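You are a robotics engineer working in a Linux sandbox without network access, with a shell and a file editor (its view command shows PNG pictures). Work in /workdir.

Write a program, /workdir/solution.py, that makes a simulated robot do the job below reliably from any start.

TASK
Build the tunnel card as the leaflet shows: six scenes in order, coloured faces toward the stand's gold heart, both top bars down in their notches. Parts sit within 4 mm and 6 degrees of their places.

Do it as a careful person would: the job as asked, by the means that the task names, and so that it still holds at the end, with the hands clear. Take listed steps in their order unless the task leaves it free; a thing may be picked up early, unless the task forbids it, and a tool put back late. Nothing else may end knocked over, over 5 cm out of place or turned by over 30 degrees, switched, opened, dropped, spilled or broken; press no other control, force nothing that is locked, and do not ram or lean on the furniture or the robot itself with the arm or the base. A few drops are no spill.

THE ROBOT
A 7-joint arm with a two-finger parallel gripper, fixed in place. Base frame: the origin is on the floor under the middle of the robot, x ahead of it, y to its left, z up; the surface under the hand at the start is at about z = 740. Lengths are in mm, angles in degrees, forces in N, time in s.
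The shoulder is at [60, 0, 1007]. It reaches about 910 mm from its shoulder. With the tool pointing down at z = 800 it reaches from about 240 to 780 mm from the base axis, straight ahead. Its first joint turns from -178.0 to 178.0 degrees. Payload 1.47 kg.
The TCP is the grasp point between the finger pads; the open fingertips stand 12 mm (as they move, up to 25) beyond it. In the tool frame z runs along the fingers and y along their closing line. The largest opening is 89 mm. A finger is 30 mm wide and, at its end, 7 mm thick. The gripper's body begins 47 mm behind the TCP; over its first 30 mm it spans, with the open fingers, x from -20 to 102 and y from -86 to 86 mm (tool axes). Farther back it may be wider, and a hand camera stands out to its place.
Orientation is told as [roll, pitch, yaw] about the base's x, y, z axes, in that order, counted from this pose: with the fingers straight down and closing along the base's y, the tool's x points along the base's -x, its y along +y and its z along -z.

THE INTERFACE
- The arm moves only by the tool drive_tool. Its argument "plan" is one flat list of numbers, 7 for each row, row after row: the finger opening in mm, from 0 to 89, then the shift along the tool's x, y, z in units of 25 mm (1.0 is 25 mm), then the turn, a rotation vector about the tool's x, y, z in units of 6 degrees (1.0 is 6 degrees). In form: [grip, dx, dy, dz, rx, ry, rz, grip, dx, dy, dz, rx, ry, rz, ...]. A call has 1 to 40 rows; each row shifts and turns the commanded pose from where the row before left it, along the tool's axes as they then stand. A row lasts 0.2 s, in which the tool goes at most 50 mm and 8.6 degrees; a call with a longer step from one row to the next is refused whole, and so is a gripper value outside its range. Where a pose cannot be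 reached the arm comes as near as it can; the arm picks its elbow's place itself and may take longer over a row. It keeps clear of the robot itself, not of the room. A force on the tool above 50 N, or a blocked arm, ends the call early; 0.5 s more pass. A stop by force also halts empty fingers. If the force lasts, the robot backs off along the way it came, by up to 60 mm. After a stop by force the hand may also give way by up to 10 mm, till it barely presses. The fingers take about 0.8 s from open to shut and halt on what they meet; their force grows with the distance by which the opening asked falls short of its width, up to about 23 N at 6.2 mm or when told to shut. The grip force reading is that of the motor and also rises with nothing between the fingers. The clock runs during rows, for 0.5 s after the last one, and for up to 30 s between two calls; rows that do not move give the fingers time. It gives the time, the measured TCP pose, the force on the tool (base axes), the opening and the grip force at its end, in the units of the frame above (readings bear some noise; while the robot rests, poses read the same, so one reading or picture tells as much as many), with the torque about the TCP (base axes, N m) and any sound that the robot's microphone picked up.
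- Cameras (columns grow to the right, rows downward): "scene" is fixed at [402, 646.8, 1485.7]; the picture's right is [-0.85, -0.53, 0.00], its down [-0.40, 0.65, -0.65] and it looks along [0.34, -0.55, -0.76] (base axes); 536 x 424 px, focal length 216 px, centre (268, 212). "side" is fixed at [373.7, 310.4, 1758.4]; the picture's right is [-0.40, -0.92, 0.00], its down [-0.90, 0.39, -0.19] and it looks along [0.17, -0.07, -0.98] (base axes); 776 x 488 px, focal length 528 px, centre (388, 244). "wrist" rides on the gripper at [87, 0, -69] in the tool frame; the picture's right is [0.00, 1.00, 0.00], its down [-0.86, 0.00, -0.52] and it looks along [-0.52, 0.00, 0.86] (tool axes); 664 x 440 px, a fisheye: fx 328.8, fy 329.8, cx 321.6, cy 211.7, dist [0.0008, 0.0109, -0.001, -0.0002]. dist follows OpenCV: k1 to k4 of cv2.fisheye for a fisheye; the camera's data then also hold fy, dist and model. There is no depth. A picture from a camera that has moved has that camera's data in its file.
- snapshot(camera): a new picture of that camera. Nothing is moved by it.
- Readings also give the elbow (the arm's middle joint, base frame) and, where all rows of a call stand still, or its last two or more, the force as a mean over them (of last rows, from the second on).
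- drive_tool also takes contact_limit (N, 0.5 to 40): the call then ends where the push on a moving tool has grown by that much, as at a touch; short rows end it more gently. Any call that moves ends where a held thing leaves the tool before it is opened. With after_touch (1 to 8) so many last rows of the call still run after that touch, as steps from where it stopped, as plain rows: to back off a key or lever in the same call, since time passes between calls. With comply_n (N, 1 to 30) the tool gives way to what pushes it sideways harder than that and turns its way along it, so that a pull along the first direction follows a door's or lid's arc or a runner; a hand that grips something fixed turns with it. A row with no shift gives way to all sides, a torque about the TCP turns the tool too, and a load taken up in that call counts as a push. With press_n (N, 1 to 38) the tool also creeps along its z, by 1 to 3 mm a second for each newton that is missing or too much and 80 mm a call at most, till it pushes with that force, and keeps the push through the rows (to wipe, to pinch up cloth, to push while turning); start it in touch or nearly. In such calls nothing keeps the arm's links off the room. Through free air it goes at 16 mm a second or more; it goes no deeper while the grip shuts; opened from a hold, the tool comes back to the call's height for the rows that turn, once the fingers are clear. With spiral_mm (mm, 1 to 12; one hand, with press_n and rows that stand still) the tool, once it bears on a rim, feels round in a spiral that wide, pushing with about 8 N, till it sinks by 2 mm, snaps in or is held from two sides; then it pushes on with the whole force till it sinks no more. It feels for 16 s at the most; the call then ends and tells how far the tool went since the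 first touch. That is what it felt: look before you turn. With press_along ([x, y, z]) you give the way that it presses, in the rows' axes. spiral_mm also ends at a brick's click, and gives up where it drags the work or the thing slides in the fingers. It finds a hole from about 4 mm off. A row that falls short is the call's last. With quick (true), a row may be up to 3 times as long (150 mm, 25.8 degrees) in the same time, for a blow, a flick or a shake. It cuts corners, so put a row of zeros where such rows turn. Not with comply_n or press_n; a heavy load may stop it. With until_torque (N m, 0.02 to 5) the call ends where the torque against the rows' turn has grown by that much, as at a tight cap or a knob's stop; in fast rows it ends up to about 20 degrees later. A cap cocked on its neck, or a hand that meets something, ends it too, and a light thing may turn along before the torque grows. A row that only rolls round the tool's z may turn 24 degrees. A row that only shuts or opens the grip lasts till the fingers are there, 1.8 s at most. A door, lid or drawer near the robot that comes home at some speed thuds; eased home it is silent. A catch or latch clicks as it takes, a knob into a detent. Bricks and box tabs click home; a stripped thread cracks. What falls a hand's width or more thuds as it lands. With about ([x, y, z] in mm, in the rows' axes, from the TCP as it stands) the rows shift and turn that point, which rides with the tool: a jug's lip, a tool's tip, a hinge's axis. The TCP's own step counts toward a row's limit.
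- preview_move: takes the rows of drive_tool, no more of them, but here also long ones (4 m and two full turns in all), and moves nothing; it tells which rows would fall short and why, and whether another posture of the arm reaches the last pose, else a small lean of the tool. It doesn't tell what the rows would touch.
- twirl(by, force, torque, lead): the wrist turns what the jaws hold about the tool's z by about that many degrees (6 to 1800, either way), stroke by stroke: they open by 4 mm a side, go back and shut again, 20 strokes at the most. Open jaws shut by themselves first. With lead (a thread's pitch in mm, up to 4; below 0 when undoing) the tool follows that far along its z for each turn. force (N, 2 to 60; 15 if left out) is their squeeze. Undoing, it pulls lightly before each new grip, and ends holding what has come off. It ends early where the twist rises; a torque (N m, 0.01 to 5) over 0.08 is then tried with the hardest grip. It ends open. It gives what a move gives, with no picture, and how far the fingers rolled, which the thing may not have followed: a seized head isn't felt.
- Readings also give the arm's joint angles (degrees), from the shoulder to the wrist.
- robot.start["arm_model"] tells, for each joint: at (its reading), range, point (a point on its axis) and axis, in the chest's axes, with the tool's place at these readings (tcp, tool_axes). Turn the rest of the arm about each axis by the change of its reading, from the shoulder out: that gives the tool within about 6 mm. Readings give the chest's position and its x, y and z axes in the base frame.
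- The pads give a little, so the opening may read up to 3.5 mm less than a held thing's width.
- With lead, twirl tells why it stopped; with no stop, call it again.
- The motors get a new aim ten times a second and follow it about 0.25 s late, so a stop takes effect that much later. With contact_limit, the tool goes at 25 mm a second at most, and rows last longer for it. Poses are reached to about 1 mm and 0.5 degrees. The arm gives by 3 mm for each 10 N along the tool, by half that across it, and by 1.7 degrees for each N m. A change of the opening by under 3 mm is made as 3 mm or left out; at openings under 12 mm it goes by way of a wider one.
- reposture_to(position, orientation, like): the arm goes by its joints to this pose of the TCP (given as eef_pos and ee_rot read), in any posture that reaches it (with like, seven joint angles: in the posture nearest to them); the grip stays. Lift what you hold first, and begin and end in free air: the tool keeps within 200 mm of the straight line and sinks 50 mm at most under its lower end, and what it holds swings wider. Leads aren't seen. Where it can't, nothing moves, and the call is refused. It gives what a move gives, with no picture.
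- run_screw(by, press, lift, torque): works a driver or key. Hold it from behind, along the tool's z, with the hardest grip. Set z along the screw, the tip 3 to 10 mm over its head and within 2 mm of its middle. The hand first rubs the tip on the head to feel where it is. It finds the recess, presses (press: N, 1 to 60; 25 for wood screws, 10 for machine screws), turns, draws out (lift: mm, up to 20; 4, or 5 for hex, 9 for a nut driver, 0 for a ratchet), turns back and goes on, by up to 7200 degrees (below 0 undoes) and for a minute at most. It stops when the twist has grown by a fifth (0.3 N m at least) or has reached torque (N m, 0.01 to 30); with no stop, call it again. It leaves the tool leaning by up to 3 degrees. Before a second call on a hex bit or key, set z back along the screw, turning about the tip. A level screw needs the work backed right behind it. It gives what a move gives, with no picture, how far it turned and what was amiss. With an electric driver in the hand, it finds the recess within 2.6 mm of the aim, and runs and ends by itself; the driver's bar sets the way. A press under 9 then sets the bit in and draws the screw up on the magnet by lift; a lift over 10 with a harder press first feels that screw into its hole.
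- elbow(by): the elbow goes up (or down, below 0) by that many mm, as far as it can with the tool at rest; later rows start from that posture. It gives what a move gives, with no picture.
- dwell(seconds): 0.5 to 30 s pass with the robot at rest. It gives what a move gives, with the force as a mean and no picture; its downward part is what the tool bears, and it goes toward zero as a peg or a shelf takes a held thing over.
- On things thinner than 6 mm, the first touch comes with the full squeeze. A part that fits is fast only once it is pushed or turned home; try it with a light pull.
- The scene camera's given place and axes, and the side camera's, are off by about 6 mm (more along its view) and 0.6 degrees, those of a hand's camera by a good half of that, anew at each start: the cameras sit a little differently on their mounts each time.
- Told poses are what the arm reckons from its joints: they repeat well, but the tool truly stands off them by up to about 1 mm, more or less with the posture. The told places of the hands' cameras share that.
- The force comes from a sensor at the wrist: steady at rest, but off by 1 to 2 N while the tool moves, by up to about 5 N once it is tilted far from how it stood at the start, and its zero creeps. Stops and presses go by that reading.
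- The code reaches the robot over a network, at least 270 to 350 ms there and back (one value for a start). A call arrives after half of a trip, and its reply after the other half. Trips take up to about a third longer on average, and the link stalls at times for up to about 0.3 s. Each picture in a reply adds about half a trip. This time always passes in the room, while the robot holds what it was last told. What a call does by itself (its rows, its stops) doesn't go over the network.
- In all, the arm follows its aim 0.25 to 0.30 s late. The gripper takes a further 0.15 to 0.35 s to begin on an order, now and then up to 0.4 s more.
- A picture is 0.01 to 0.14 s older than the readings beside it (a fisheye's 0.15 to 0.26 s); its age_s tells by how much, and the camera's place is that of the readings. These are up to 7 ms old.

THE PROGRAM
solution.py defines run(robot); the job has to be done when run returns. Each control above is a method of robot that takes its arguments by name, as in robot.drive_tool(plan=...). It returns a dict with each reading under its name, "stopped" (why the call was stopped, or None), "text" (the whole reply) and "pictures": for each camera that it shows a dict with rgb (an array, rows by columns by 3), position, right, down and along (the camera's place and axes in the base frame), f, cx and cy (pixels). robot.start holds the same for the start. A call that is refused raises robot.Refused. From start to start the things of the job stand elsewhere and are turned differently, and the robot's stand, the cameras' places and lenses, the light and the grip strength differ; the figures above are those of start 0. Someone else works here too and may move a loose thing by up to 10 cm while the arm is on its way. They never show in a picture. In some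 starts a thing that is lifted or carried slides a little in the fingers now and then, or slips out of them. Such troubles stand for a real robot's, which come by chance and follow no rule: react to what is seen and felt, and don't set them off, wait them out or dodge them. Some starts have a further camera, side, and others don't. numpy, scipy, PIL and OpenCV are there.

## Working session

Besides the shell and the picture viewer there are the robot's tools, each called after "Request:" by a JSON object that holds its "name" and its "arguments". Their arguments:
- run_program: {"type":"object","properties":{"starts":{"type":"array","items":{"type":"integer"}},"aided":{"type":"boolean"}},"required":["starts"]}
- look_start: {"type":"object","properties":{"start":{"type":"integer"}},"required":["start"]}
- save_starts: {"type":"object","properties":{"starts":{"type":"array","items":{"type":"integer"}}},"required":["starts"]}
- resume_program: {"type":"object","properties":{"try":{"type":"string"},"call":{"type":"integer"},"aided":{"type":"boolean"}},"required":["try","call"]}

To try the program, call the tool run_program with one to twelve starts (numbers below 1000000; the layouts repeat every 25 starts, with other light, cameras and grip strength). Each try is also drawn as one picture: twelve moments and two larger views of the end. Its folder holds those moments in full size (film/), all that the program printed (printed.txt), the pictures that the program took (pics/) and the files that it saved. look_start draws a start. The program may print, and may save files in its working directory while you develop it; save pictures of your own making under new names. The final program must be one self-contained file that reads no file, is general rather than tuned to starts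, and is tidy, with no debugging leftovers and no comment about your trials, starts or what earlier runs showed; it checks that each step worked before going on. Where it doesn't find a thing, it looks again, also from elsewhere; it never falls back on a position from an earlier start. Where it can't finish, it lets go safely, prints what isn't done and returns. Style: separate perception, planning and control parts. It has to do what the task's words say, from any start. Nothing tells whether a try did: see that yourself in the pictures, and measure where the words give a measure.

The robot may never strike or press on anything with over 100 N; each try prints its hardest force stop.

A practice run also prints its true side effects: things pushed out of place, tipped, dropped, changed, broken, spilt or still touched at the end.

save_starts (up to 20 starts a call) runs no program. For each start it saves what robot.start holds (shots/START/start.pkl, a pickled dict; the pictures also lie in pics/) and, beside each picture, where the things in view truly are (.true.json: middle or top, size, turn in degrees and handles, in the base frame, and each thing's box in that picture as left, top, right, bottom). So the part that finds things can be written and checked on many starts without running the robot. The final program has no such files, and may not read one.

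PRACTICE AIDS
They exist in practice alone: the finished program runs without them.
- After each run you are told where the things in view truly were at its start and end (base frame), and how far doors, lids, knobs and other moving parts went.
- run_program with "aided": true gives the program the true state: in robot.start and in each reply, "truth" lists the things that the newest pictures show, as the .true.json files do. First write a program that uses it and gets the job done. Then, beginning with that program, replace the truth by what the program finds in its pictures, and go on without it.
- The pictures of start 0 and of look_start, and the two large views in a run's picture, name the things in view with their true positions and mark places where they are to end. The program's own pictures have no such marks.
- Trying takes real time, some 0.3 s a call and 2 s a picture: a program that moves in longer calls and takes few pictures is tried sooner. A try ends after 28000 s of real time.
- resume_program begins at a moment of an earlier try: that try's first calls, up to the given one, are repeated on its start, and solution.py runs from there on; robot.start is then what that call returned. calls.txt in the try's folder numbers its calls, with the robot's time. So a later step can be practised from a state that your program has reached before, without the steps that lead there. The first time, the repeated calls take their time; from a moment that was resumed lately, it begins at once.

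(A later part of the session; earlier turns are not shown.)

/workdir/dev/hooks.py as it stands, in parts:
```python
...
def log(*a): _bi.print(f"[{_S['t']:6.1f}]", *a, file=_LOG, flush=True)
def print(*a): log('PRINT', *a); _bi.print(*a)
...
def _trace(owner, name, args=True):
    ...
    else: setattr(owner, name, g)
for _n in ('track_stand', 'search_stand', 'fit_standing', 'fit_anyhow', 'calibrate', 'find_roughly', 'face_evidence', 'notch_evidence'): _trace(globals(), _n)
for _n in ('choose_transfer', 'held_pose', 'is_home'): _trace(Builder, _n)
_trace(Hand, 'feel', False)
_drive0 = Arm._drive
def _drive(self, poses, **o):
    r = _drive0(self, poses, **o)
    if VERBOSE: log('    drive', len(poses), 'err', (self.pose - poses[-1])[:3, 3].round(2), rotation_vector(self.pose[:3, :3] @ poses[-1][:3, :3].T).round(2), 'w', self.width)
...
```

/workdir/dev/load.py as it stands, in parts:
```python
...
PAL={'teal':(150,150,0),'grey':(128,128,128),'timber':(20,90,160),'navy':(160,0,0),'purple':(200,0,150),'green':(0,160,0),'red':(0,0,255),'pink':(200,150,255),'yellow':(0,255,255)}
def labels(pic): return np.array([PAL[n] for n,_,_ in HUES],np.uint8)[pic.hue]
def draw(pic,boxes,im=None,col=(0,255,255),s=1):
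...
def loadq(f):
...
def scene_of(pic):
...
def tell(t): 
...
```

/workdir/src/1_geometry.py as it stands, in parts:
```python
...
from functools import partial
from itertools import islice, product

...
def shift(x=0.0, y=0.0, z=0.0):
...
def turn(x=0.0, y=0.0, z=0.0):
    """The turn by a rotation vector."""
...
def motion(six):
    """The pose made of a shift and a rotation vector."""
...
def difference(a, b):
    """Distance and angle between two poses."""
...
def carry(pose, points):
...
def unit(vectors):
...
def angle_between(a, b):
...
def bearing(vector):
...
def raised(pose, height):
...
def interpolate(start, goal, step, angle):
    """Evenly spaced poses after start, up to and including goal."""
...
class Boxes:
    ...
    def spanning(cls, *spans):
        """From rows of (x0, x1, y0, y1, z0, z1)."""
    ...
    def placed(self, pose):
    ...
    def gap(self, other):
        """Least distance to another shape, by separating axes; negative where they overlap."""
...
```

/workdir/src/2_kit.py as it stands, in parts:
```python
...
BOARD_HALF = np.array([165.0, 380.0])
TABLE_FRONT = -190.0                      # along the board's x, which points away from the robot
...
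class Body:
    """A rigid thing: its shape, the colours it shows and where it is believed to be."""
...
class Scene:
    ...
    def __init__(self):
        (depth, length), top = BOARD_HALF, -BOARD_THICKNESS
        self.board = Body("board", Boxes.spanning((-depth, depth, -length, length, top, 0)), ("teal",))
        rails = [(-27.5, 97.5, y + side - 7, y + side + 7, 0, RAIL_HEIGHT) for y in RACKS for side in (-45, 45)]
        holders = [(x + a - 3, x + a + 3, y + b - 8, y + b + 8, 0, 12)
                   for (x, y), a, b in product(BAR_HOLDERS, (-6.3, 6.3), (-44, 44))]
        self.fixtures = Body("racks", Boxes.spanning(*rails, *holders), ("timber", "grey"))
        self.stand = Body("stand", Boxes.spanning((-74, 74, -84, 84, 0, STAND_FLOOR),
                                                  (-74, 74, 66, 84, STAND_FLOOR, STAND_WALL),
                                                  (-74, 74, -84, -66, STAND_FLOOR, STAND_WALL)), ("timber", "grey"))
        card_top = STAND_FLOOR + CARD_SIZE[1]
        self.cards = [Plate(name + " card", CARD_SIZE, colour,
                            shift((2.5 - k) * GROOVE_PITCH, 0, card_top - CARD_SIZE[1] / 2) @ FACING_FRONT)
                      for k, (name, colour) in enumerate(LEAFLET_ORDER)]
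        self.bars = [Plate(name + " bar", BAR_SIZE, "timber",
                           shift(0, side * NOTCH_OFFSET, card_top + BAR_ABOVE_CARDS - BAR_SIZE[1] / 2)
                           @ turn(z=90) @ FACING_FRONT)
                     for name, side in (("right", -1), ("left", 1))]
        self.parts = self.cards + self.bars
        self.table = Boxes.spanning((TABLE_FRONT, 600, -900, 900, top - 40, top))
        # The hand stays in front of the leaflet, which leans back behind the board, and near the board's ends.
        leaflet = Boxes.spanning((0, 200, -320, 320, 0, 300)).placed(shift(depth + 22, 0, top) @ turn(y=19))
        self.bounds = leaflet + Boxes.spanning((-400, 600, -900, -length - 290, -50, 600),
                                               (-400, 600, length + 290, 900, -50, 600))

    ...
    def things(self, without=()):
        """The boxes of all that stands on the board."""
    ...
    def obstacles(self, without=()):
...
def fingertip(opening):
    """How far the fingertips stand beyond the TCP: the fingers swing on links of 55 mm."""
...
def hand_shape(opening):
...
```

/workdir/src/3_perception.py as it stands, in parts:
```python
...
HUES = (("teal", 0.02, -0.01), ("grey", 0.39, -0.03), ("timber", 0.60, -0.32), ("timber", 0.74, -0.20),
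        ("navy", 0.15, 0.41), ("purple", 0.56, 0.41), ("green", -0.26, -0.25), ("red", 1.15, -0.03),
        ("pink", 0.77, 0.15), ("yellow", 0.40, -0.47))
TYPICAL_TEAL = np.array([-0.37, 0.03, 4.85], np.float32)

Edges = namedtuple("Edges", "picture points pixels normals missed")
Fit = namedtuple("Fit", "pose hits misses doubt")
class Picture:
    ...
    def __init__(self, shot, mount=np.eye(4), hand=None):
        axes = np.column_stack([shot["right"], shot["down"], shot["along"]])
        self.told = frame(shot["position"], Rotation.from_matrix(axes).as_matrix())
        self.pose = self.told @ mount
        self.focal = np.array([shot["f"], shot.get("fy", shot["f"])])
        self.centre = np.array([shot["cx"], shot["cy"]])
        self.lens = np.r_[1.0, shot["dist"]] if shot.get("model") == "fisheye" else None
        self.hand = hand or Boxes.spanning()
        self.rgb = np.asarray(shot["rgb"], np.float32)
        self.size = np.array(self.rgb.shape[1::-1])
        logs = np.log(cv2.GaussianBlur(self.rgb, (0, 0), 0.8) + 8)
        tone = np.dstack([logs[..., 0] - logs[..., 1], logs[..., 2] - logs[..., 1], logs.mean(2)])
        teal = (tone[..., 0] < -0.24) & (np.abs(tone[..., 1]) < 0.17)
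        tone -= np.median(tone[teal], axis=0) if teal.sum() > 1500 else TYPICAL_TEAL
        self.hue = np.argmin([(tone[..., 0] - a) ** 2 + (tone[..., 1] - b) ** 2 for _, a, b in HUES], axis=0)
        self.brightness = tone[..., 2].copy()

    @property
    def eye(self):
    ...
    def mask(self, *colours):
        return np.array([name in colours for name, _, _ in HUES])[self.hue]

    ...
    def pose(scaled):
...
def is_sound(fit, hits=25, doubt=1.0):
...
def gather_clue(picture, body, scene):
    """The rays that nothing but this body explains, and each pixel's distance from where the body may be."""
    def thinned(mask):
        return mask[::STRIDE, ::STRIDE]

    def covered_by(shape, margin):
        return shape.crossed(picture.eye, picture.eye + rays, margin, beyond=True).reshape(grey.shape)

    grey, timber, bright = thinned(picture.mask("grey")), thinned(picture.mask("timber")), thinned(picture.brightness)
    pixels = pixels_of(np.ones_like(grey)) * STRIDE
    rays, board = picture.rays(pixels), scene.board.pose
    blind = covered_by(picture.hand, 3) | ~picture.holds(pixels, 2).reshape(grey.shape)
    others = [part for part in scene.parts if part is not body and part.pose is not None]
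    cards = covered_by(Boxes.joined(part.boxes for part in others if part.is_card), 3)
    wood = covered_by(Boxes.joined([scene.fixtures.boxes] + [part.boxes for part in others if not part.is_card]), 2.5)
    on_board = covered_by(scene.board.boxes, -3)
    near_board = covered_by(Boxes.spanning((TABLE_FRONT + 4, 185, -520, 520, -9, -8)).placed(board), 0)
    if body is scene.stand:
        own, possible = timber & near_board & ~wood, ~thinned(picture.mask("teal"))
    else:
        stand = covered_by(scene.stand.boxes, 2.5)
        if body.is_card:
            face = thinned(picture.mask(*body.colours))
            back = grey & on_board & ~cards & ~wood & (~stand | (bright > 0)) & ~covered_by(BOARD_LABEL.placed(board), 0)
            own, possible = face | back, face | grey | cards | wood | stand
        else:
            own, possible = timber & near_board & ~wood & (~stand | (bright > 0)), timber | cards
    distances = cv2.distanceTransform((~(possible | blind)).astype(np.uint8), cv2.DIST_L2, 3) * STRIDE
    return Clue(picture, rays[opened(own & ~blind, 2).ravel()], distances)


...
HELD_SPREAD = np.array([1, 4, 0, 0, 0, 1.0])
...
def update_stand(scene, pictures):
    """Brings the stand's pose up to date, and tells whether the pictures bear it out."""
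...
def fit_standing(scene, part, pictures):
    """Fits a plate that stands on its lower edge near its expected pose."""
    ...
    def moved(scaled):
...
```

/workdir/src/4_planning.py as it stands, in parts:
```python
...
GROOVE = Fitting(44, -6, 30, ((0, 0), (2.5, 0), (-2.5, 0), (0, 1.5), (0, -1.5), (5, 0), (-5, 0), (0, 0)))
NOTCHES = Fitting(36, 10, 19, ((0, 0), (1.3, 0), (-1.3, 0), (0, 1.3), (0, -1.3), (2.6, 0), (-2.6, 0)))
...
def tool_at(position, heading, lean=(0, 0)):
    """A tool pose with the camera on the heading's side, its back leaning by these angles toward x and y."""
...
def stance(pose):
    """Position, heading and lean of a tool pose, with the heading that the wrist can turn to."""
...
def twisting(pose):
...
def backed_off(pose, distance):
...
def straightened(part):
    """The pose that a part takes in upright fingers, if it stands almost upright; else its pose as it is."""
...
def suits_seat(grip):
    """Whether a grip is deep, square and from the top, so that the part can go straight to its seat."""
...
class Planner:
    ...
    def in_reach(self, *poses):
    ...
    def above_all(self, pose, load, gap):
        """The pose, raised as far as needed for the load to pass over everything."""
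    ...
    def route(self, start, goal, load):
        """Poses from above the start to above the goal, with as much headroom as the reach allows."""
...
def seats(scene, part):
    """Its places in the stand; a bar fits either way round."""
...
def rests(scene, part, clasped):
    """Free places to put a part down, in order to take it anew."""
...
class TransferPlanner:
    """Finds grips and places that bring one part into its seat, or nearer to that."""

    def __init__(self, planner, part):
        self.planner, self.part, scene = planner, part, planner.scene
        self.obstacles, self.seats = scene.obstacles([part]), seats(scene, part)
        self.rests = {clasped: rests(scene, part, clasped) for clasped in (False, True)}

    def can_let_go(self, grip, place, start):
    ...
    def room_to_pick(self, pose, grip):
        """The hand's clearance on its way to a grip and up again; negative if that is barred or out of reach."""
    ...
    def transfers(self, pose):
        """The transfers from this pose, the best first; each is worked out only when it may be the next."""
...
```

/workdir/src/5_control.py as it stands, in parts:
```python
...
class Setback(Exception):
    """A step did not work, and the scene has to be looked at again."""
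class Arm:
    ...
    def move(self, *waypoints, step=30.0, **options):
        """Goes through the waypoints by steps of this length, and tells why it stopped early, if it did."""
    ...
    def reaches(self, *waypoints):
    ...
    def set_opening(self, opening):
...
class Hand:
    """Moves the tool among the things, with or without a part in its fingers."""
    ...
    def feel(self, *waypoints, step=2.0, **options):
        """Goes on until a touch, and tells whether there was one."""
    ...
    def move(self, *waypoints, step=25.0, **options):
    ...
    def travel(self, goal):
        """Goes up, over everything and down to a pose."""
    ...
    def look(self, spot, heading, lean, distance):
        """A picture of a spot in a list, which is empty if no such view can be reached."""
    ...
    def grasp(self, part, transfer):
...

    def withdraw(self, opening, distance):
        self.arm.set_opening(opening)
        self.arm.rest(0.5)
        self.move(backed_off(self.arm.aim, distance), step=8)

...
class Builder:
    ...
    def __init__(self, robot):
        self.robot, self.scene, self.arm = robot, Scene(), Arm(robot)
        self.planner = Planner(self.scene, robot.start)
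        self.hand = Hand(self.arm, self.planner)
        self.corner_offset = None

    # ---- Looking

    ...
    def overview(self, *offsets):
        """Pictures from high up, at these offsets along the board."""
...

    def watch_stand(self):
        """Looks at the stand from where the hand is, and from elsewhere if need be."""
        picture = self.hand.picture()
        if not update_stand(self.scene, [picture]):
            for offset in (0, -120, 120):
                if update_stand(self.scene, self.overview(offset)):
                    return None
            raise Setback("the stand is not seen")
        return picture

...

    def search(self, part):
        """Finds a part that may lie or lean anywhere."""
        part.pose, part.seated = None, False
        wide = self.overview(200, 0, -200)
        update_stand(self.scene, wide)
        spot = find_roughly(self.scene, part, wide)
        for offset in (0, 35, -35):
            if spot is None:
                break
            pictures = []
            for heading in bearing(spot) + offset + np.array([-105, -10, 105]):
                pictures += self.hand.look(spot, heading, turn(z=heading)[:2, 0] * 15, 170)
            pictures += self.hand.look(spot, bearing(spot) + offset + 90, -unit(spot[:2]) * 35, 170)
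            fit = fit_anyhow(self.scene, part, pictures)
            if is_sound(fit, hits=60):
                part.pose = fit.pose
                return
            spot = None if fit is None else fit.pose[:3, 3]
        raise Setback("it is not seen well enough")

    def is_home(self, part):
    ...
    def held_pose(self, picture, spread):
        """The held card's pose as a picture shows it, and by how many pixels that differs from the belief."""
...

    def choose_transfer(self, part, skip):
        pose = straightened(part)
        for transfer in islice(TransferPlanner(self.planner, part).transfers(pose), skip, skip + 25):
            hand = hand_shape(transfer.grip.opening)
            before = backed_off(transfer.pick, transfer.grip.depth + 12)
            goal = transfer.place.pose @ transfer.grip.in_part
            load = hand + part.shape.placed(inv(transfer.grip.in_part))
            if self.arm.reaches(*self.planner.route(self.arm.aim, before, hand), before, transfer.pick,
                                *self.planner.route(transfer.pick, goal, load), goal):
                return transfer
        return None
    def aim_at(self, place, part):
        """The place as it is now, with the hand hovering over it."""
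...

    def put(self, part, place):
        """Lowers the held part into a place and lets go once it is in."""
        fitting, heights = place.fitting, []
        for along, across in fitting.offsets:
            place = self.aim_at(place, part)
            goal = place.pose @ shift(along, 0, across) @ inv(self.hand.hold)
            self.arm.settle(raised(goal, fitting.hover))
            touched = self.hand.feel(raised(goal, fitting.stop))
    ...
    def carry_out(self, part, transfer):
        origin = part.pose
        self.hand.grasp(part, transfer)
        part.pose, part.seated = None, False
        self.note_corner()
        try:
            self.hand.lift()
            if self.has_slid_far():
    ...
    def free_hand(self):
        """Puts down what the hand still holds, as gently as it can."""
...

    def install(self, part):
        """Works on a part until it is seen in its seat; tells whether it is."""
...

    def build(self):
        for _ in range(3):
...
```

```bash
cd /workdir && python - <<'EOF'
p='src/3_perception.py'; s=open(p).read()
s=s.replace('''        ("pink", 0.77, 0.15), ("yellow", 0.40, -0.47))
''','''        ("pink", 0.77, 0.15), ("yellow", 0.40, -0.47))
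COLOURS = [name for name, _, _ in HUES] + ["walnut"]      # walnut is timber darker than DARK
DARK = -0.32
''')
s=s.replace('''        self.brightness = tone[..., 2].copy()
''','''        self.brightness = tone[..., 2].copy()
        self.hue[self.mask("timber") & (self.brightness < DARK)] = COLOURS.index("walnut")
''')
s=s.replace("for name, _, _ in HUES])[self.hue]","for name in COLOURS])[self.hue]")
s=s.replace('''        own, possible = timber & near_board & ~wood, ~thinned(picture.mask("teal"))''','''        own, possible = walnut & near_board & ~wood, ~thinned(picture.mask("teal"))''')
s=s.replace('''    grey, timber, bright = thinned(picture.mask("grey")), thinned(picture.mask("timber")), thinned(picture.brightness)
''','''    grey, timber, walnut = (thinned(picture.mask(colour)) for colour in ("grey", "timber", "walnut"))
    bright = thinned(picture.brightness)
''')
s=s.replace("own, possible = timber & near_board & ~wood & (~stand | (bright > 0)), timber | cards","own, possible = timber & near_board & ~wood & (~stand | (bright > -0.2)), timber | cards | walnut & ~stand")
open(p,'w').write(s)
p='src/2_kit.py'; s=open(p).read()
s=s.replace('''Boxes.spanning(*rails, *holders), ("timber", "grey"))''','''Boxes.spanning(*rails, *holders), wood)''')
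s=s.replace('''STAND_WALL)), ("timber", "grey"))''','''STAND_WALL)), wood)''')
s=s.replace('''        self.board = Body("board"''','''        wood = ("timber", "walnut", "grey")
        self.board = Body("board"''')
open(p,'w').write(s)

p='src/4_planning.py'; s=open(p).read()
s=s.replace('''    def __init__(self, planner, part):
        self.planner, self.part, scene = planner, part, planner.scene
        self.obstacles, self.seats = scene.obstacles([part]), seats(scene, part)
        self.rests = {clasped: rests(scene, part, clasped) for clasped in (False, True)}
''','''    def __init__(self, planner, part, ignoring=(), away_from=None):
        """With away_from, the part is only to be put out of the way of that other one."""
        self.planner, self.part, scene = planner, part, planner.scene
        self.obstacles = scene.obstacles([part, *ignoring])
        self.seats = seats(scene, part) if away_from is None else []
        self.rests = {clasped: [place for place in rests(scene, part, clasped)
                                if away_from is None or norm((place.pose - away_from.pose)[:2, 3]) > 200]
                      for clasped in (False, True)}
''')
s+='''def find_blocker(planner, part):
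    """A waiting part that keeps the hand from this one; None if no such part is to blame."""
    near = [other for other in planner.scene.parts if other is not part and other.pose is not None
            and not other.seated and norm((other.pose - part.pose)[:2, 3]) < 250]
    transfer = next(TransferPlanner(planner, part, near).transfers(part.pose), None) if near else None
    if transfer is None:
        return None
    return next((other for other in near if TransferPlanner(planner, part, set(near) - {other})
                 .room_to_pick(part.pose, transfer.grip) <= 0), None)


def sliding_way(planner, part):
    """Shifts that take a fallen part round the things: a card till it juts over the table's edge, a bar into the open."""
    scene, cell = planner.scene, 15.0
    board = scene.board.pose
    start = carry(inv(board), part.pose[:3, 3])
    on_board = (np.abs(start[:2]) < BOARD_HALF).all()
    lying = shift(*part.pose[:2, 3], scene.level + (4 if on_board else -5)) @ turn(z=bearing(part.pose[:3, 0]))
    others = scene.things([part]) if on_board else scene.things([part]) + scene.board.boxes
    front = (-BOARD_HALF[0] if on_board else TABLE_FRONT) + 10
    limits = BOARD_HALF - 10 if on_board else BOARD_HALF + 200

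    def shifted(node):
        return board[:3, :3] @ (max(start[0] + cell * node[0], front) - start[0], cell * node[1], 0)

    def is_goal(node, room):
        if not part.is_card:
            return room >= 20
        rim = part.pose[:3, 3] + shifted(node) - 50 * board[:3, 0]
        return start[0] + cell * node[0] <= front and room > 2 and planner.in_reach(
            backed_off(tool_at(rim, bearing(rim) + 90, -50 * board[:2, 0]), 60))

    queue, done = [(0.0, [(0, 0)])], set()
    while queue:
        cost, nodes = heapq.heappop(queue)
        node = nodes[-1]
        if node in done:
            continue
        done.add(node)
        room = part.shape.placed(shift(*shifted(node)) @ lying).gap(others)
        if norm(shifted(node)) > 12 and is_goal(node, room):
            return [shifted(node) for node in nodes]
        for step in product((-1, 0, 1), repeat=2):
            ahead = (node[0] + step[0], node[1] + step[1])
            x, y = start[:2] + cell * np.array(ahead)
            if front - cell < x < max(limits[0], start[0] + 1) and abs(y) < max(limits[1], abs(start[1]) + 1):
                heapq.heappush(queue, (cost + norm(step) * (1 + 0.3 * max(0, 8 - room)), nodes + [ahead]))
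    return []


def drags(planner, part):
    """Ways to slide a fallen part with the shut fingertips pressed on it, as lists of tool poses, the best first."""
    scene, hand, way = planner.scene, hand_shape(0), sliding_way(planner, part)[:16]
    if not way:
        return
    obstacles, (w, h, t) = scene.obstacles([part]), part.half
    spots = [(u, v) for u in (-0.8 * w, -0.4 * w, 0, 0.4 * w, 0.8 * w) for v in (10 - h, h - 10)] + [(7 - w, 0), (w - 7, 0)]
    tips = [(x, y, fingertip(0)) for x in (-16, 16) for y in (-6.5, 6.5)]
    leans = [(0, 0)] + [size * turn(z=angle)[:2, 0] for size in (20, 35, 48) for angle in range(0, 360, 45)]
    options = []
    for spot, lean, heading in product(spots, leans, range(-90, 180, 45)):
        point = carry(part.pose, (*spot, t * np.sign(part.pose[2, 2])))
        ends = carry(tool_at((0, 0, 0), heading, lean), tips)
        press = tool_at(point - ends[ends[:, 2] < ends[:, 2].min() + 1.5].mean(0), heading, lean)
        behind = carry(inv(scene.board.pose), point + way[-1])[0] + BOARD_HALF[0]
        off_centre = norm(np.cross(point - part.pose[:3, 3], unit(way[-1])))
        options.append((norm(lean) + 0.1 * twisting(press) + 0.3 * off_centre + 10 * max(0, 20 - behind), press))
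    for least in (len(way), min(5, len(way)), 2):
        for _, press in sorted(options, key=lambda option: option[0]):
            above = planner.above_all(press, hand, 15)
            if planner.in_reach(press, above) and hand.placed(raised(press, 4)).gap(part.boxes) > 0 \\
                    and all(hand.placed(step).gap(obstacles) > 1 for step in interpolate(press, above, 30, 90)):
                poses = list(takewhile(lambda pose: planner.in_reach(pose) and hand.placed(raised(pose, 1)).gap(obstacles) > 1,
                                       (shift(*step) @ press for step in way)))
                if len(poses) >= least:
                    yield poses


'''
open(p,'w').write(s)
p='src/1_geometry.py'; s=open(p).read()
s=s.replace("import islice, product","import islice, product, takewhile")
open(p,'w').write(s)

p='src/5_control.py'; s=open(p).read()
i=s.index('    def watch_stand(self):'); j=s.index('    def search(self, part):')
s=s[:i]+'''    def find_stand(self):
        if not any(update_stand(self.scene, self.overview(offset)) for offset in (0, -120, 120)):
            raise Setback("the stand is not seen")

    def confirm(self, part):
        """Looks at a part that is expected upright, and tells whether it is there."""
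        if part.pose is None or angle_between(part.pose[:3, 1], Z) > 10:
            return False
        pictures = []
        for lean in (22, 38 if part.is_card else -22):
            spot = carry(part.pose, (0, part.half[1] / 3, 0))
            front = part.pose[:2, 2] * -np.sign(part.pose[:2, 2] @ spot[:2])
            heading = (bearing(front) + 180 - bearing(spot)) % 180 - 90 + bearing(spot)
            pictures += self.hand.look(spot, heading, lean * front, part.half[1] + 95)
            update_stand(self.scene, pictures[-1:])
            if part.seated and lean == 22:
                continue
            fit = fit_standing(self.scene, part, pictures)
            if is_sound(fit, doubt=1.5):
                part.pose = fit.pose
                return True
        return False

'''+s[j:]
i=s.index('    def choose_transfer(self'); j=s.index('    def put(self, part, place):')
s=s[:i]+'''    def choose_transfer(self, part, away_from=None):
        """The best transfer that the arm can make and that has not failed before; None if there is none."""
        planned = TransferPlanner(self.planner, part, away_from=away_from).transfers(straightened(part))
        untried = (transfer for transfer in planned if not self.has_failed(transfer.pick))
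        for transfer in islice(untried, 25):
            hand = hand_shape(transfer.grip.opening)
            before = backed_off(transfer.pick, transfer.grip.depth + 12)
            goal = transfer.place.pose @ transfer.grip.in_part
            load = hand + part.shape.placed(inv(transfer.grip.in_part))
            if self.arm.reaches(*self.planner.route(self.arm.aim, before, hand), before, transfer.pick,
                                *self.planner.route(transfer.pick, goal, load), goal):
                return transfer
        return None

    def has_failed(self, pose):
        return any(distance < 12 and angle < 12 for distance, angle in (difference(pose, other) for other in self.failed))

    def hover_over(self, place):
        """Brings the held part over a place, and gives the place as it is by then: the stand may have moved."""
        hand, scene = self.hand, self.scene
        if place.fitting not in (GROOVE, NOTCHES):
            hand.travel(raised(place.pose @ inv(hand.hold), place.fitting.hover))
            return place
        seat, seen = inv(scene.stand.pose) @ place.pose, False
        for _ in range(8):
            stand = scene.stand.pose
            hover = raised(stand @ seat @ inv(hand.hold), place.fitting.hover)
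            low = norm((self.arm.aim - hover)[:2, 3]) < 8 and difference(self.arm.aim, hover)[1] < 4
            if low:
                hand.move(hover, step=5, contact_limit=8)
            else:
                hand.travel(self.planner.route(self.arm.aim, hover, hand.load())[-1])
            picture = hand.picture()
            if self.corner_offset is not None:
                hand.hold = inv(self.arm.pose) @ self.held_pose(picture, HELD_SPREAD)[0]
            if not update_stand(scene, [picture]) and not seen:
                self.find_stand()
                seen = True
            elif low and difference(stand, scene.stand.pose)[0] < 4:
                return place._replace(pose=scene.stand.pose @ seat)
        raise Setback("the stand does not keep still")

'''+s[j:]
s=s.replace('''        for along, across in fitting.offsets:
            place = self.aim_at(place, part)
''','''        for along, across in fitting.offsets:
            if not heights or fitting in (GROOVE, NOTCHES):
                place = self.hover_over(place)
''')
s=s.replace('''        origin = part.pose
        self.hand.grasp(part, transfer)
''','''        origin = part.pose
        self.failed.append(transfer.pick)
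        self.hand.grasp(part, transfer)
        if suits_seat(transfer.grip):
            self.failed.pop()
''')
s=s.replace('''        self.corner_offset = None

    # ---- Looking''','''        self.corner_offset = None     # how the held card's corner showed when it was gripped
        self.failed = []              # tool poses that were tried on a fallen part

    # ---- Looking''')
i=s.index('    def install(self, part):'); j=s.index('    def build(self):')
s=s[:i]+'''    def locate(self, part):
        if not self.confirm(part):
            self.search(part)

    def clear_way_to(self, part):
        """Puts a waiting part out of the way of a fallen one, and tells whether there was one to move."""
        blocker = find_blocker(self.planner, part)
        if blocker is None:
            return False
        self.locate(blocker)
        transfer = self.choose_transfer(blocker, away_from=part)
        if transfer is not None:
            self.carry_out(blocker, transfer)
            self.locate(blocker)
        return transfer is not None

    def drag(self, part):
        """Slides a part that offers no grip toward where it will."""
        untried = (poses for poses in drags(self.planner, part) if not self.has_failed(poses[0]))
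        for poses in islice(untried, 25):
            before = raised(poses[0], 20)
            if self.arm.reaches(*self.planner.route(self.arm.aim, before, hand_shape(0)), *poses):
                self.failed.append(poses[0])
                part.pose, shape = None, part.pose
                return self.hand.slide(poses)
        raise Setback("no way to take it is found")

    def install(self, part):
        """Works on a part until it is seen in its seat; tells whether it is."""
        setbacks = 0
        for _ in range(30):
            try:
                self.free_hand()
                self.locate(part)
                part.seated = self.is_home(part)
                if part.seated:
                    part.pose = self.scene.stand.pose @ part.seat
                    return True
                transfer = self.choose_transfer(part)
                if transfer is not None:
                    self.carry_out(part, transfer)
                elif not self.clear_way_to(part):
                    self.drag(part)
            except Setback as setback:
                setbacks += 1
                print(f"{part.name}: {setback}")
                if setbacks > 8:
                    break
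        return False

'''+s[j:]
s=s.replace('''                part.pose, shape = None, part.pose
                return self.hand.slide(poses)
''','''                self.hand.slide(poses)
                part.pose = None
                return
''')
s=s.replace('''    def withdraw(self, opening, distance):''','''    def slide(self, poses):
        """Presses the shut fingertips down at the first pose, and keeps that up along the others."""
        self.arm.set_opening(0)
        self.travel(raised(poses[0], 20))
        if self.feel(raised(poses[0], -8), contact_limit=3):
            level = (self.arm.aim - poses[0])[2, 3]
            self.feel(*[raised(pose, level) for pose in poses], step=6, press_n=5, press_along=(-poses[0][2, :3]).tolist())
        self.move(raised(self.arm.aim, 25), step=8)

    def withdraw(self, opening, distance):''')
open(p,'w').write(s)
p='dev/load.py'; s=open(p).read()
s=s.replace("PAL={","PAL={'walnut':(10,40,70),").replace("[PAL[n] for n,_,_ in HUES]","[PAL[n] for n in COLOURS]")
open(p,'w').write(s)
p='dev/hooks.py'; s=open(p).read()
s=s.replace("'face_evidence', 'notch_evidence')","'face_evidence', 'notch_evidence', 'find_blocker')")
s=s.replace("_trace(Hand, 'feel', False)","""_trace(Hand, 'feel', False)
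_slide0 = Hand.slide
def _slide(self, poses): log('slide', stance(poses[0]), '->', stance(poses[-1])[:3]); _slide0(self, poses)
Hand.slide = _slide""")
open(p,'w').write(s)
EOF
./mk.sh dev/hooks.py; cd dev; cat > t11.py <<'EOF'
exec(open('load.py').read())
p=loadq('../runs/016_start3/p037.pkl'); sc,pl=scene_of(p); c=sc.cards[3]; c.pose=motion([704.7,515.1,758.1,-10.9,10.7,-89.9])
t=time.time(); b=find_blocker(pl,c); print(b and b.name,time.time()-t)
if b:
    print(tell(next(TransferPlanner(pl,c,[b]).transfers(c.pose))))
    print(tell(next(TransferPlanner(pl,b,away_from=c).transfers(b.pose))))
t=time.time(); w=sliding_way(pl,c); print(np.array(w)[::3,:2].round().tolist(),time.time()-t)
d=next(drags(pl,c),None); print(d and (stance(d[0]),len(d)),time.time()-t)
EOF
python t11.py
```

```text
1649 solution.py
window card 4.374858856201172
depth 9 open 15 scoop 30 at [  4. -68.] pick [644. 512. 783. 103. -45. -14.] -> (40,) [561. 511. 870.  90.  -0. -15.]
depth 34 open 20 scoop 0 at [10. 45.] pick [606. 506. 847.  90.  -0. -30.] -> (40,) [606.  56. 847.  90.  -0. -30.]
[[0.0, 0.0], [-45.0, 0.0], [-90.0, 0.0], [-135.0, 0.0], [-180.0, 0.0], [-225.0, 15.0], [-270.0, 15.0]] 0.1640181541442871
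(array([663.66, 506.55, 793.12,  -0.  ,  -0.  , -35.  ]), 2) 2.4908804893493652
```

```bash
cd /workdir && ls && wc -l src/* && cat mk.sh && cat src/1_geometry.py src/2_kit.py
```

```text
dev
mk.sh
pics
runs
shots
solution.py
src
start0
summ.py
  152 src/1_geometry.py
  168 src/2_kit.py
  455 src/3_perception.py
  321 src/4_planning.py
  493 src/5_control.py
 1589 total
#!/bin/sh
# usage: mk.sh [extra dev files]; without arguments the plain program
cd /workdir; cat src/[0-9]_*.py "$@" > solution.py; python -m py_compile solution.py && wc -l solution.py; rm -rf __pycache__
"""Builds the tunnel card: six scenes into the stand's grooves, then two bars into their notches.

The file has five parts: geometry, the kit, perception, planning and control.
Lengths are in mm, angles in degrees, and a pose is a 4 x 4 matrix.
"""
import heapq
from collections import namedtuple
from functools import partial
from itertools import islice, product, takewhile

import cv2
import numpy as np
from numpy.linalg import inv, norm
from scipy.optimize import least_squares, linear_sum_assignment
from scipy.spatial.transform import Rotation

# ======================================================================================
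# Geometry
# ======================================================================================

X, Y, Z = np.eye(3)


def frame(position=(0, 0, 0), axes=np.eye(3)):
    pose = np.eye(4)
    pose[:3, :3], pose[:3, 3] = axes, position
    return pose


def shift(x=0.0, y=0.0, z=0.0):
    return frame((x, y, z))


def turn(x=0.0, y=0.0, z=0.0):
    """The turn by a rotation vector."""
    return frame(axes=Rotation.from_rotvec((x, y, z), degrees=True).as_matrix())


def motion(six):
    """The pose made of a shift and a rotation vector."""
    return shift(*six[:3]) @ turn(*six[3:])


def rotation_vector(axes):
    return Rotation.from_matrix(axes).as_rotvec(degrees=True)


def difference(a, b):
    """Distance and angle between two poses."""
    return norm(a[:3, 3] - b[:3, 3]), norm(rotation_vector(a[:3, :3].T @ b[:3, :3]))


def carry(pose, points):
    return np.asarray(points, float) @ pose[:3, :3].T + pose[:3, 3]


def unit(vectors):
    return vectors / (norm(vectors, axis=-1, keepdims=True) + 1e-12)


def angle_between(a, b):
    return np.degrees(np.arccos(np.clip(unit(a) @ unit(b), -1, 1)))


def bearing(vector):
    return np.degrees(np.arctan2(vector[1], vector[0]))


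def raised(pose, height):
    return shift(z=height) @ pose


def halfway(a, b):
    return shift(*(b - a)[:3, 3] / 2) @ a @ turn(*rotation_vector(a[:3, :3].T @ b[:3, :3]) / 2)


def interpolate(start, goal, step, angle):
    """Evenly spaced poses after start, up to and including goal."""
    way = goal[:3, 3] - start[:3, 3]
    spin = rotation_vector(start[:3, :3].T @ goal[:3, :3])
    count = int(max(1, np.ceil(norm(way) / step), np.ceil(norm(spin) / angle)))
    return [shift(*way * part) @ start @ turn(*spin * part) for part in np.arange(1, count + 1) / count]


class Boxes:
    """A shape made of oriented boxes."""

    def __init__(self, centre, axes, half):
        self.centre, self.axes, self.half = centre, axes, half

    @classmethod
    def spanning(cls, *spans):
        """From rows of (x0, x1, y0, y1, z0, z1)."""
        ends = np.array(spans, float).reshape(-1, 3, 2)
        return cls(ends.mean(2), np.tile(np.eye(3), (len(ends), 1, 1)), np.ptp(ends, axis=2) / 2)

    @classmethod
    def joined(cls, shapes):
        shapes = list(shapes) or [cls.spanning()]
        return cls(*(np.concatenate([getattr(shape, name) for shape in shapes])
                     for name in ("centre", "axes", "half")))

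    def __add__(self, other):
        return Boxes.joined([self, other])

    def placed(self, pose):
        return Boxes(carry(pose, self.centre), pose[:3, :3] @ self.axes, self.half)

    def heights(self):
        """Lowest and highest z."""
        extent = (np.abs(self.axes[:, 2]) * self.half).sum(1)
        return (self.centre[:, 2] - extent).min(), (self.centre[:, 2] + extent).max()

    def gap(self, other):
        """Least distance to another shape, by separating axes; negative where they overlap."""
        offset = other.centre[None] - self.centre[:, None]
        rough = np.abs(np.einsum("mnk,nkj->mnj", offset, other.axes)) - other.half
        rough = rough.max(2) - norm(self.half, axis=1)[:, None]
        i, j = np.nonzero(rough < 20)
        if not len(i):
            return 20.0
        mine, theirs = self.axes[i].transpose(0, 2, 1), other.axes[j].transpose(0, 2, 1)
        crossed = np.cross(mine[:, :, None], theirs[:, None]).reshape(-1, 9, 3)
        tests = unit(np.concatenate([mine, theirs, crossed + 1e-6 * mine[:, :1]], axis=1))
        apart = (np.abs(tests @ offset[i, j, :, None]) - np.abs(tests @ self.axes[i]) @ self.half[i, :, None]
                 - np.abs(tests @ other.axes[j]) @ other.half[j, :, None])
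        return min(20.0, apart.max(1).min())

    def crossed(self, eye, points, margin=0.0, beyond=False):
        """Which lines of sight to these points (or on beyond them) meet the shape."""
        met = np.zeros(len(points), bool)
        for centre, axes, half in zip(self.centre, self.axes, self.half + margin):
            origin, ways = (eye - centre) @ axes, (points - eye) @ axes + 1e-9
            near, far = (-half - origin) / ways, (half - origin) / ways
            enters, leaves = np.minimum(near, far).max(1), np.maximum(near, far).min(1)
            met |= (leaves > np.maximum(enters, 0)) & (beyond | (enters < 1))
        return met

    def edge_samples(self, spacing):
        """Points along all edges, and the edges' directions."""
        points, directions = [], []
        for centre, axes, half in zip(self.centre, self.axes, self.half):
            for k, a, b in product(range(3), (-1, 1), (-1, 1)):
                count = min(int((2 * half[k] - 4) // spacing) + 1, 45)
                if count > 0:
                    local = np.tile(np.roll([0, a, b], k) * half, (count, 1))
                    local[:, k] = ((np.arange(count) + 0.5) / count * 2 - 1) * (half[k] - 1)
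                    points.append(centre + local @ axes.T)
                    directions.append(np.tile(axes[:, k], (count, 1)))
        return np.vstack(points), np.vstack(directions)


# ======================================================================================
# The kit and the hand
# ======================================================================================

TABLE_HEIGHT = 740.0
BOARD_THICKNESS = 9.0
BOARD_HALF = np.array([165.0, 380.0])
TABLE_FRONT = -190.0                      # along the board's x, which points away from the robot
RAIL_HEIGHT = 16.0
RACKS = (-225.0, 225.0)                   # along the board's y
RACK_SLOTS = (-10.0, 35.0, 80.0)          # along the board's x
BAR_HOLDERS = ((-85.0, -88.0), (-85.0, 88.0))
BOARD_LABEL = Boxes.spanning((-164, -124, 247, 369, -1, 1))

STAND_FLOOR, STAND_WALL = 22.0, 52.0      # heights; the stand's x points away from its heart
GROOVE_PITCH = 22.0
HEART = np.array([-74.0, 0.0, 13.0])
NOTCH_OFFSET = 45.0
CARD_SIZE, BAR_SIZE = (144.0, 105.0, 2.0), (136.0, 32.0, 6.0)
BAR_ABOVE_CARDS = 13.0
LEAFLET_ORDER = (("sky", "navy"), ("mountain", "purple"), ("forest", "green"),
                 ("cottage", "red"), ("garden", "pink"), ("window", "yellow"))

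# A plate's x runs along its long side, its y to its top edge, its z out of its coloured face.
FACING_FRONT = frame(axes=np.column_stack([-Y, Z, -X]))


class Body:
    """A rigid thing: its shape, the colours it shows and where it is believed to be."""

    def __init__(self, name, shape, colours, pose=None):
        self.name, self.shape, self.colours, self.pose = name, shape, colours, pose
        self.edges = shape.edge_samples(4.0)

    @property
    def boxes(self):
        return self.shape.placed(self.pose)

    def colours_from(self, eye):
        """The colours it shows to an eye given in its own frame."""
        return self.colours

    def solid_points(self):
        """Points sure to be material."""
        return self.edges[0][::12]


class Plate(Body):
    """A scene card or a top bar, with its seat in the stand's frame."""

    def __init__(self, name, size, colour, seat):
        self.half = np.array(size) / 2
        super().__init__(name, Boxes.spanning(np.outer(self.half, (-1, 1))), (colour,))
        self.is_card = colour != "timber"
        self.seat = seat
        self.seated = False

    def colours_from(self, eye):
        return self.colours + (("grey",) if self.is_card and eye[2] < 0 else ())

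    def standing(self, place):
        """Its pose upright on a place, facing that place's -x."""
        return place @ shift(z=self.half[1]) @ FACING_FRONT

    def solid_points(self):
        """Points sure to be material: a card's frame, or a bar's back."""
        w, h = self.half[:2]
        rows = (h - 11, h - 17, 4 - h, 14 - h) if self.is_card else (h - 3, h - 11, h - 18)
        points = [(u, v, 0) for u in np.linspace(3 - w, w - 3, 11) for v in rows]
        return np.array(points + [(u, v, 0) for u in (3 - w, w - 3) for v in np.linspace(3 - h, h - 3, 7)])

    def notch_points(self):
        """Points inside its notches."""
        if self.is_card:
            return np.array([(side * NOTCH_OFFSET + u, self.half[1] - v, 0)
                             for side, u, v in product((-1, 1), (-1.5, 0, 1.5), (2, 3.5, 5))])
        return np.array([((k - 2.5) * GROOVE_PITCH, v - self.half[1], 0) for k in range(6) for v in (1.5, 3)])


class Scene:
    """Everything on the table, as far as it is known."""

    def __init__(self):
        (depth, length), top = BOARD_HALF, -BOARD_THICKNESS
        wood = ("timber", "walnut", "grey")
        self.board = Body("board", Boxes.spanning((-depth, depth, -length, length, top, 0)), ("teal",))
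        rails = [(-27.5, 97.5, y + side - 7, y + side + 7, 0, RAIL_HEIGHT) for y in RACKS for side in (-45, 45)]
        holders = [(x + a - 3, x + a + 3, y + b - 8, y + b + 8, 0, 12)
                   for (x, y), a, b in product(BAR_HOLDERS, (-6.3, 6.3), (-44, 44))]
        self.fixtures = Body("racks", Boxes.spanning(*rails, *holders), wood)
        self.stand = Body("stand", Boxes.spanning((-74, 74, -84, 84, 0, STAND_FLOOR),
                                                  (-74, 74, 66, 84, STAND_FLOOR, STAND_WALL),
                                                  (-74, 74, -84, -66, STAND_FLOOR, STAND_WALL)), wood)
        card_top = STAND_FLOOR + CARD_SIZE[1]
        self.cards = [Plate(name + " card", CARD_SIZE, colour,
                            shift((2.5 - k) * GROOVE_PITCH, 0, card_top - CARD_SIZE[1] / 2) @ FACING_FRONT)
                      for k, (name, colour) in enumerate(LEAFLET_ORDER)]
        self.bars = [Plate(name + " bar", BAR_SIZE, "timber",
                           shift(0, side * NOTCH_OFFSET, card_top + BAR_ABOVE_CARDS - BAR_SIZE[1] / 2)
                           @ turn(z=90) @ FACING_FRONT)
                     for name, side in (("right", -1), ("left", 1))]
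        self.parts = self.cards + self.bars
        self.table = Boxes.spanning((TABLE_FRONT, 600, -900, 900, top - 40, top))
        # The hand stays in front of the leaflet, which leans back behind the board, and near the board's ends.
        leaflet = Boxes.spanning((0, 200, -320, 320, 0, 300)).placed(shift(depth + 22, 0, top) @ turn(y=19))
        self.bounds = leaflet + Boxes.spanning((-400, 600, -900, -length - 290, -50, 600),
                                               (-400, 600, length + 290, 900, -50, 600))

    @property
    def level(self):
        """Height of the board's top."""
        return self.board.pose[2, 3]

    def set_board(self, pose):
        self.board.pose = self.fixtures.pose = pose

    def slots(self):
        return [self.cards[0].standing(self.board.pose @ shift(x, y)) for x, y in product(RACK_SLOTS, RACKS)]

    def lay_out(self):
        """Assumes the kit as it comes: the bars in their holders, a card in each slot."""
        for card, slot in zip(self.cards, self.slots()):
            card.pose = slot
        for bar, holder in zip(self.bars, BAR_HOLDERS):
            bar.pose = bar.standing(self.board.pose @ shift(*holder))

    def set_stand(self, pose):
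        """Seated parts go along with the stand."""
        for part in self.parts:
            if part.seated:
                part.pose = pose @ inv(self.stand.pose) @ part.pose
        self.stand.pose = pose

    def things(self, without=()):
        """The boxes of all that stands on the board."""
        return Boxes.joined(body.boxes for body in [self.fixtures, self.stand] + self.parts
                            if body.pose is not None and body not in without)

    def obstacles(self, without=()):
        return self.things(without) + (self.board.shape + self.table + self.bounds).placed(self.board.pose)


TOOL_DOWN = frame(axes=np.diag([-1.0, 1.0, -1.0]))


def fingertip(opening):
    """How far the fingertips stand beyond the TCP: the fingers swing on links of 55 mm."""
    return np.sqrt(55.0 ** 2 - (opening / 2 - 8.2) ** 2) - 29.7


def finger_shape(opening):
    """Pads, ribs and links of both fingers in the tool frame."""
    # Half width; from and to outward of the pad's face; from and to along z from the tip.
    pieces = ((16, 0, 6.5, -42, 0), (8, 6.5, 13.5, -45, -10), (19, 3, 20, -100, -39),
              (8, 20, 33, -70, -51), (8, 33, 52, -110, -58))
    face, tip = opening / 2, fingertip(opening)
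    return Boxes.spanning(*[(-width, width, side * (face + a), side * (face + b), tip + c, tip + d)
                            for width, a, b, c, d in pieces for side in (-1, 1)])


GRIPPER_BODY = Boxes.spanning((-38, 38, -54, 54, -150, -47))
CAMERA_AND_WRIST = Boxes.spanning((38, 104, -26, 26, -110, -47), (-52, 52, -52, 52, -280, -150))


def hand_shape(opening):
    return finger_shape(opening) + GRIPPER_BODY + CAMERA_AND_WRIST
```

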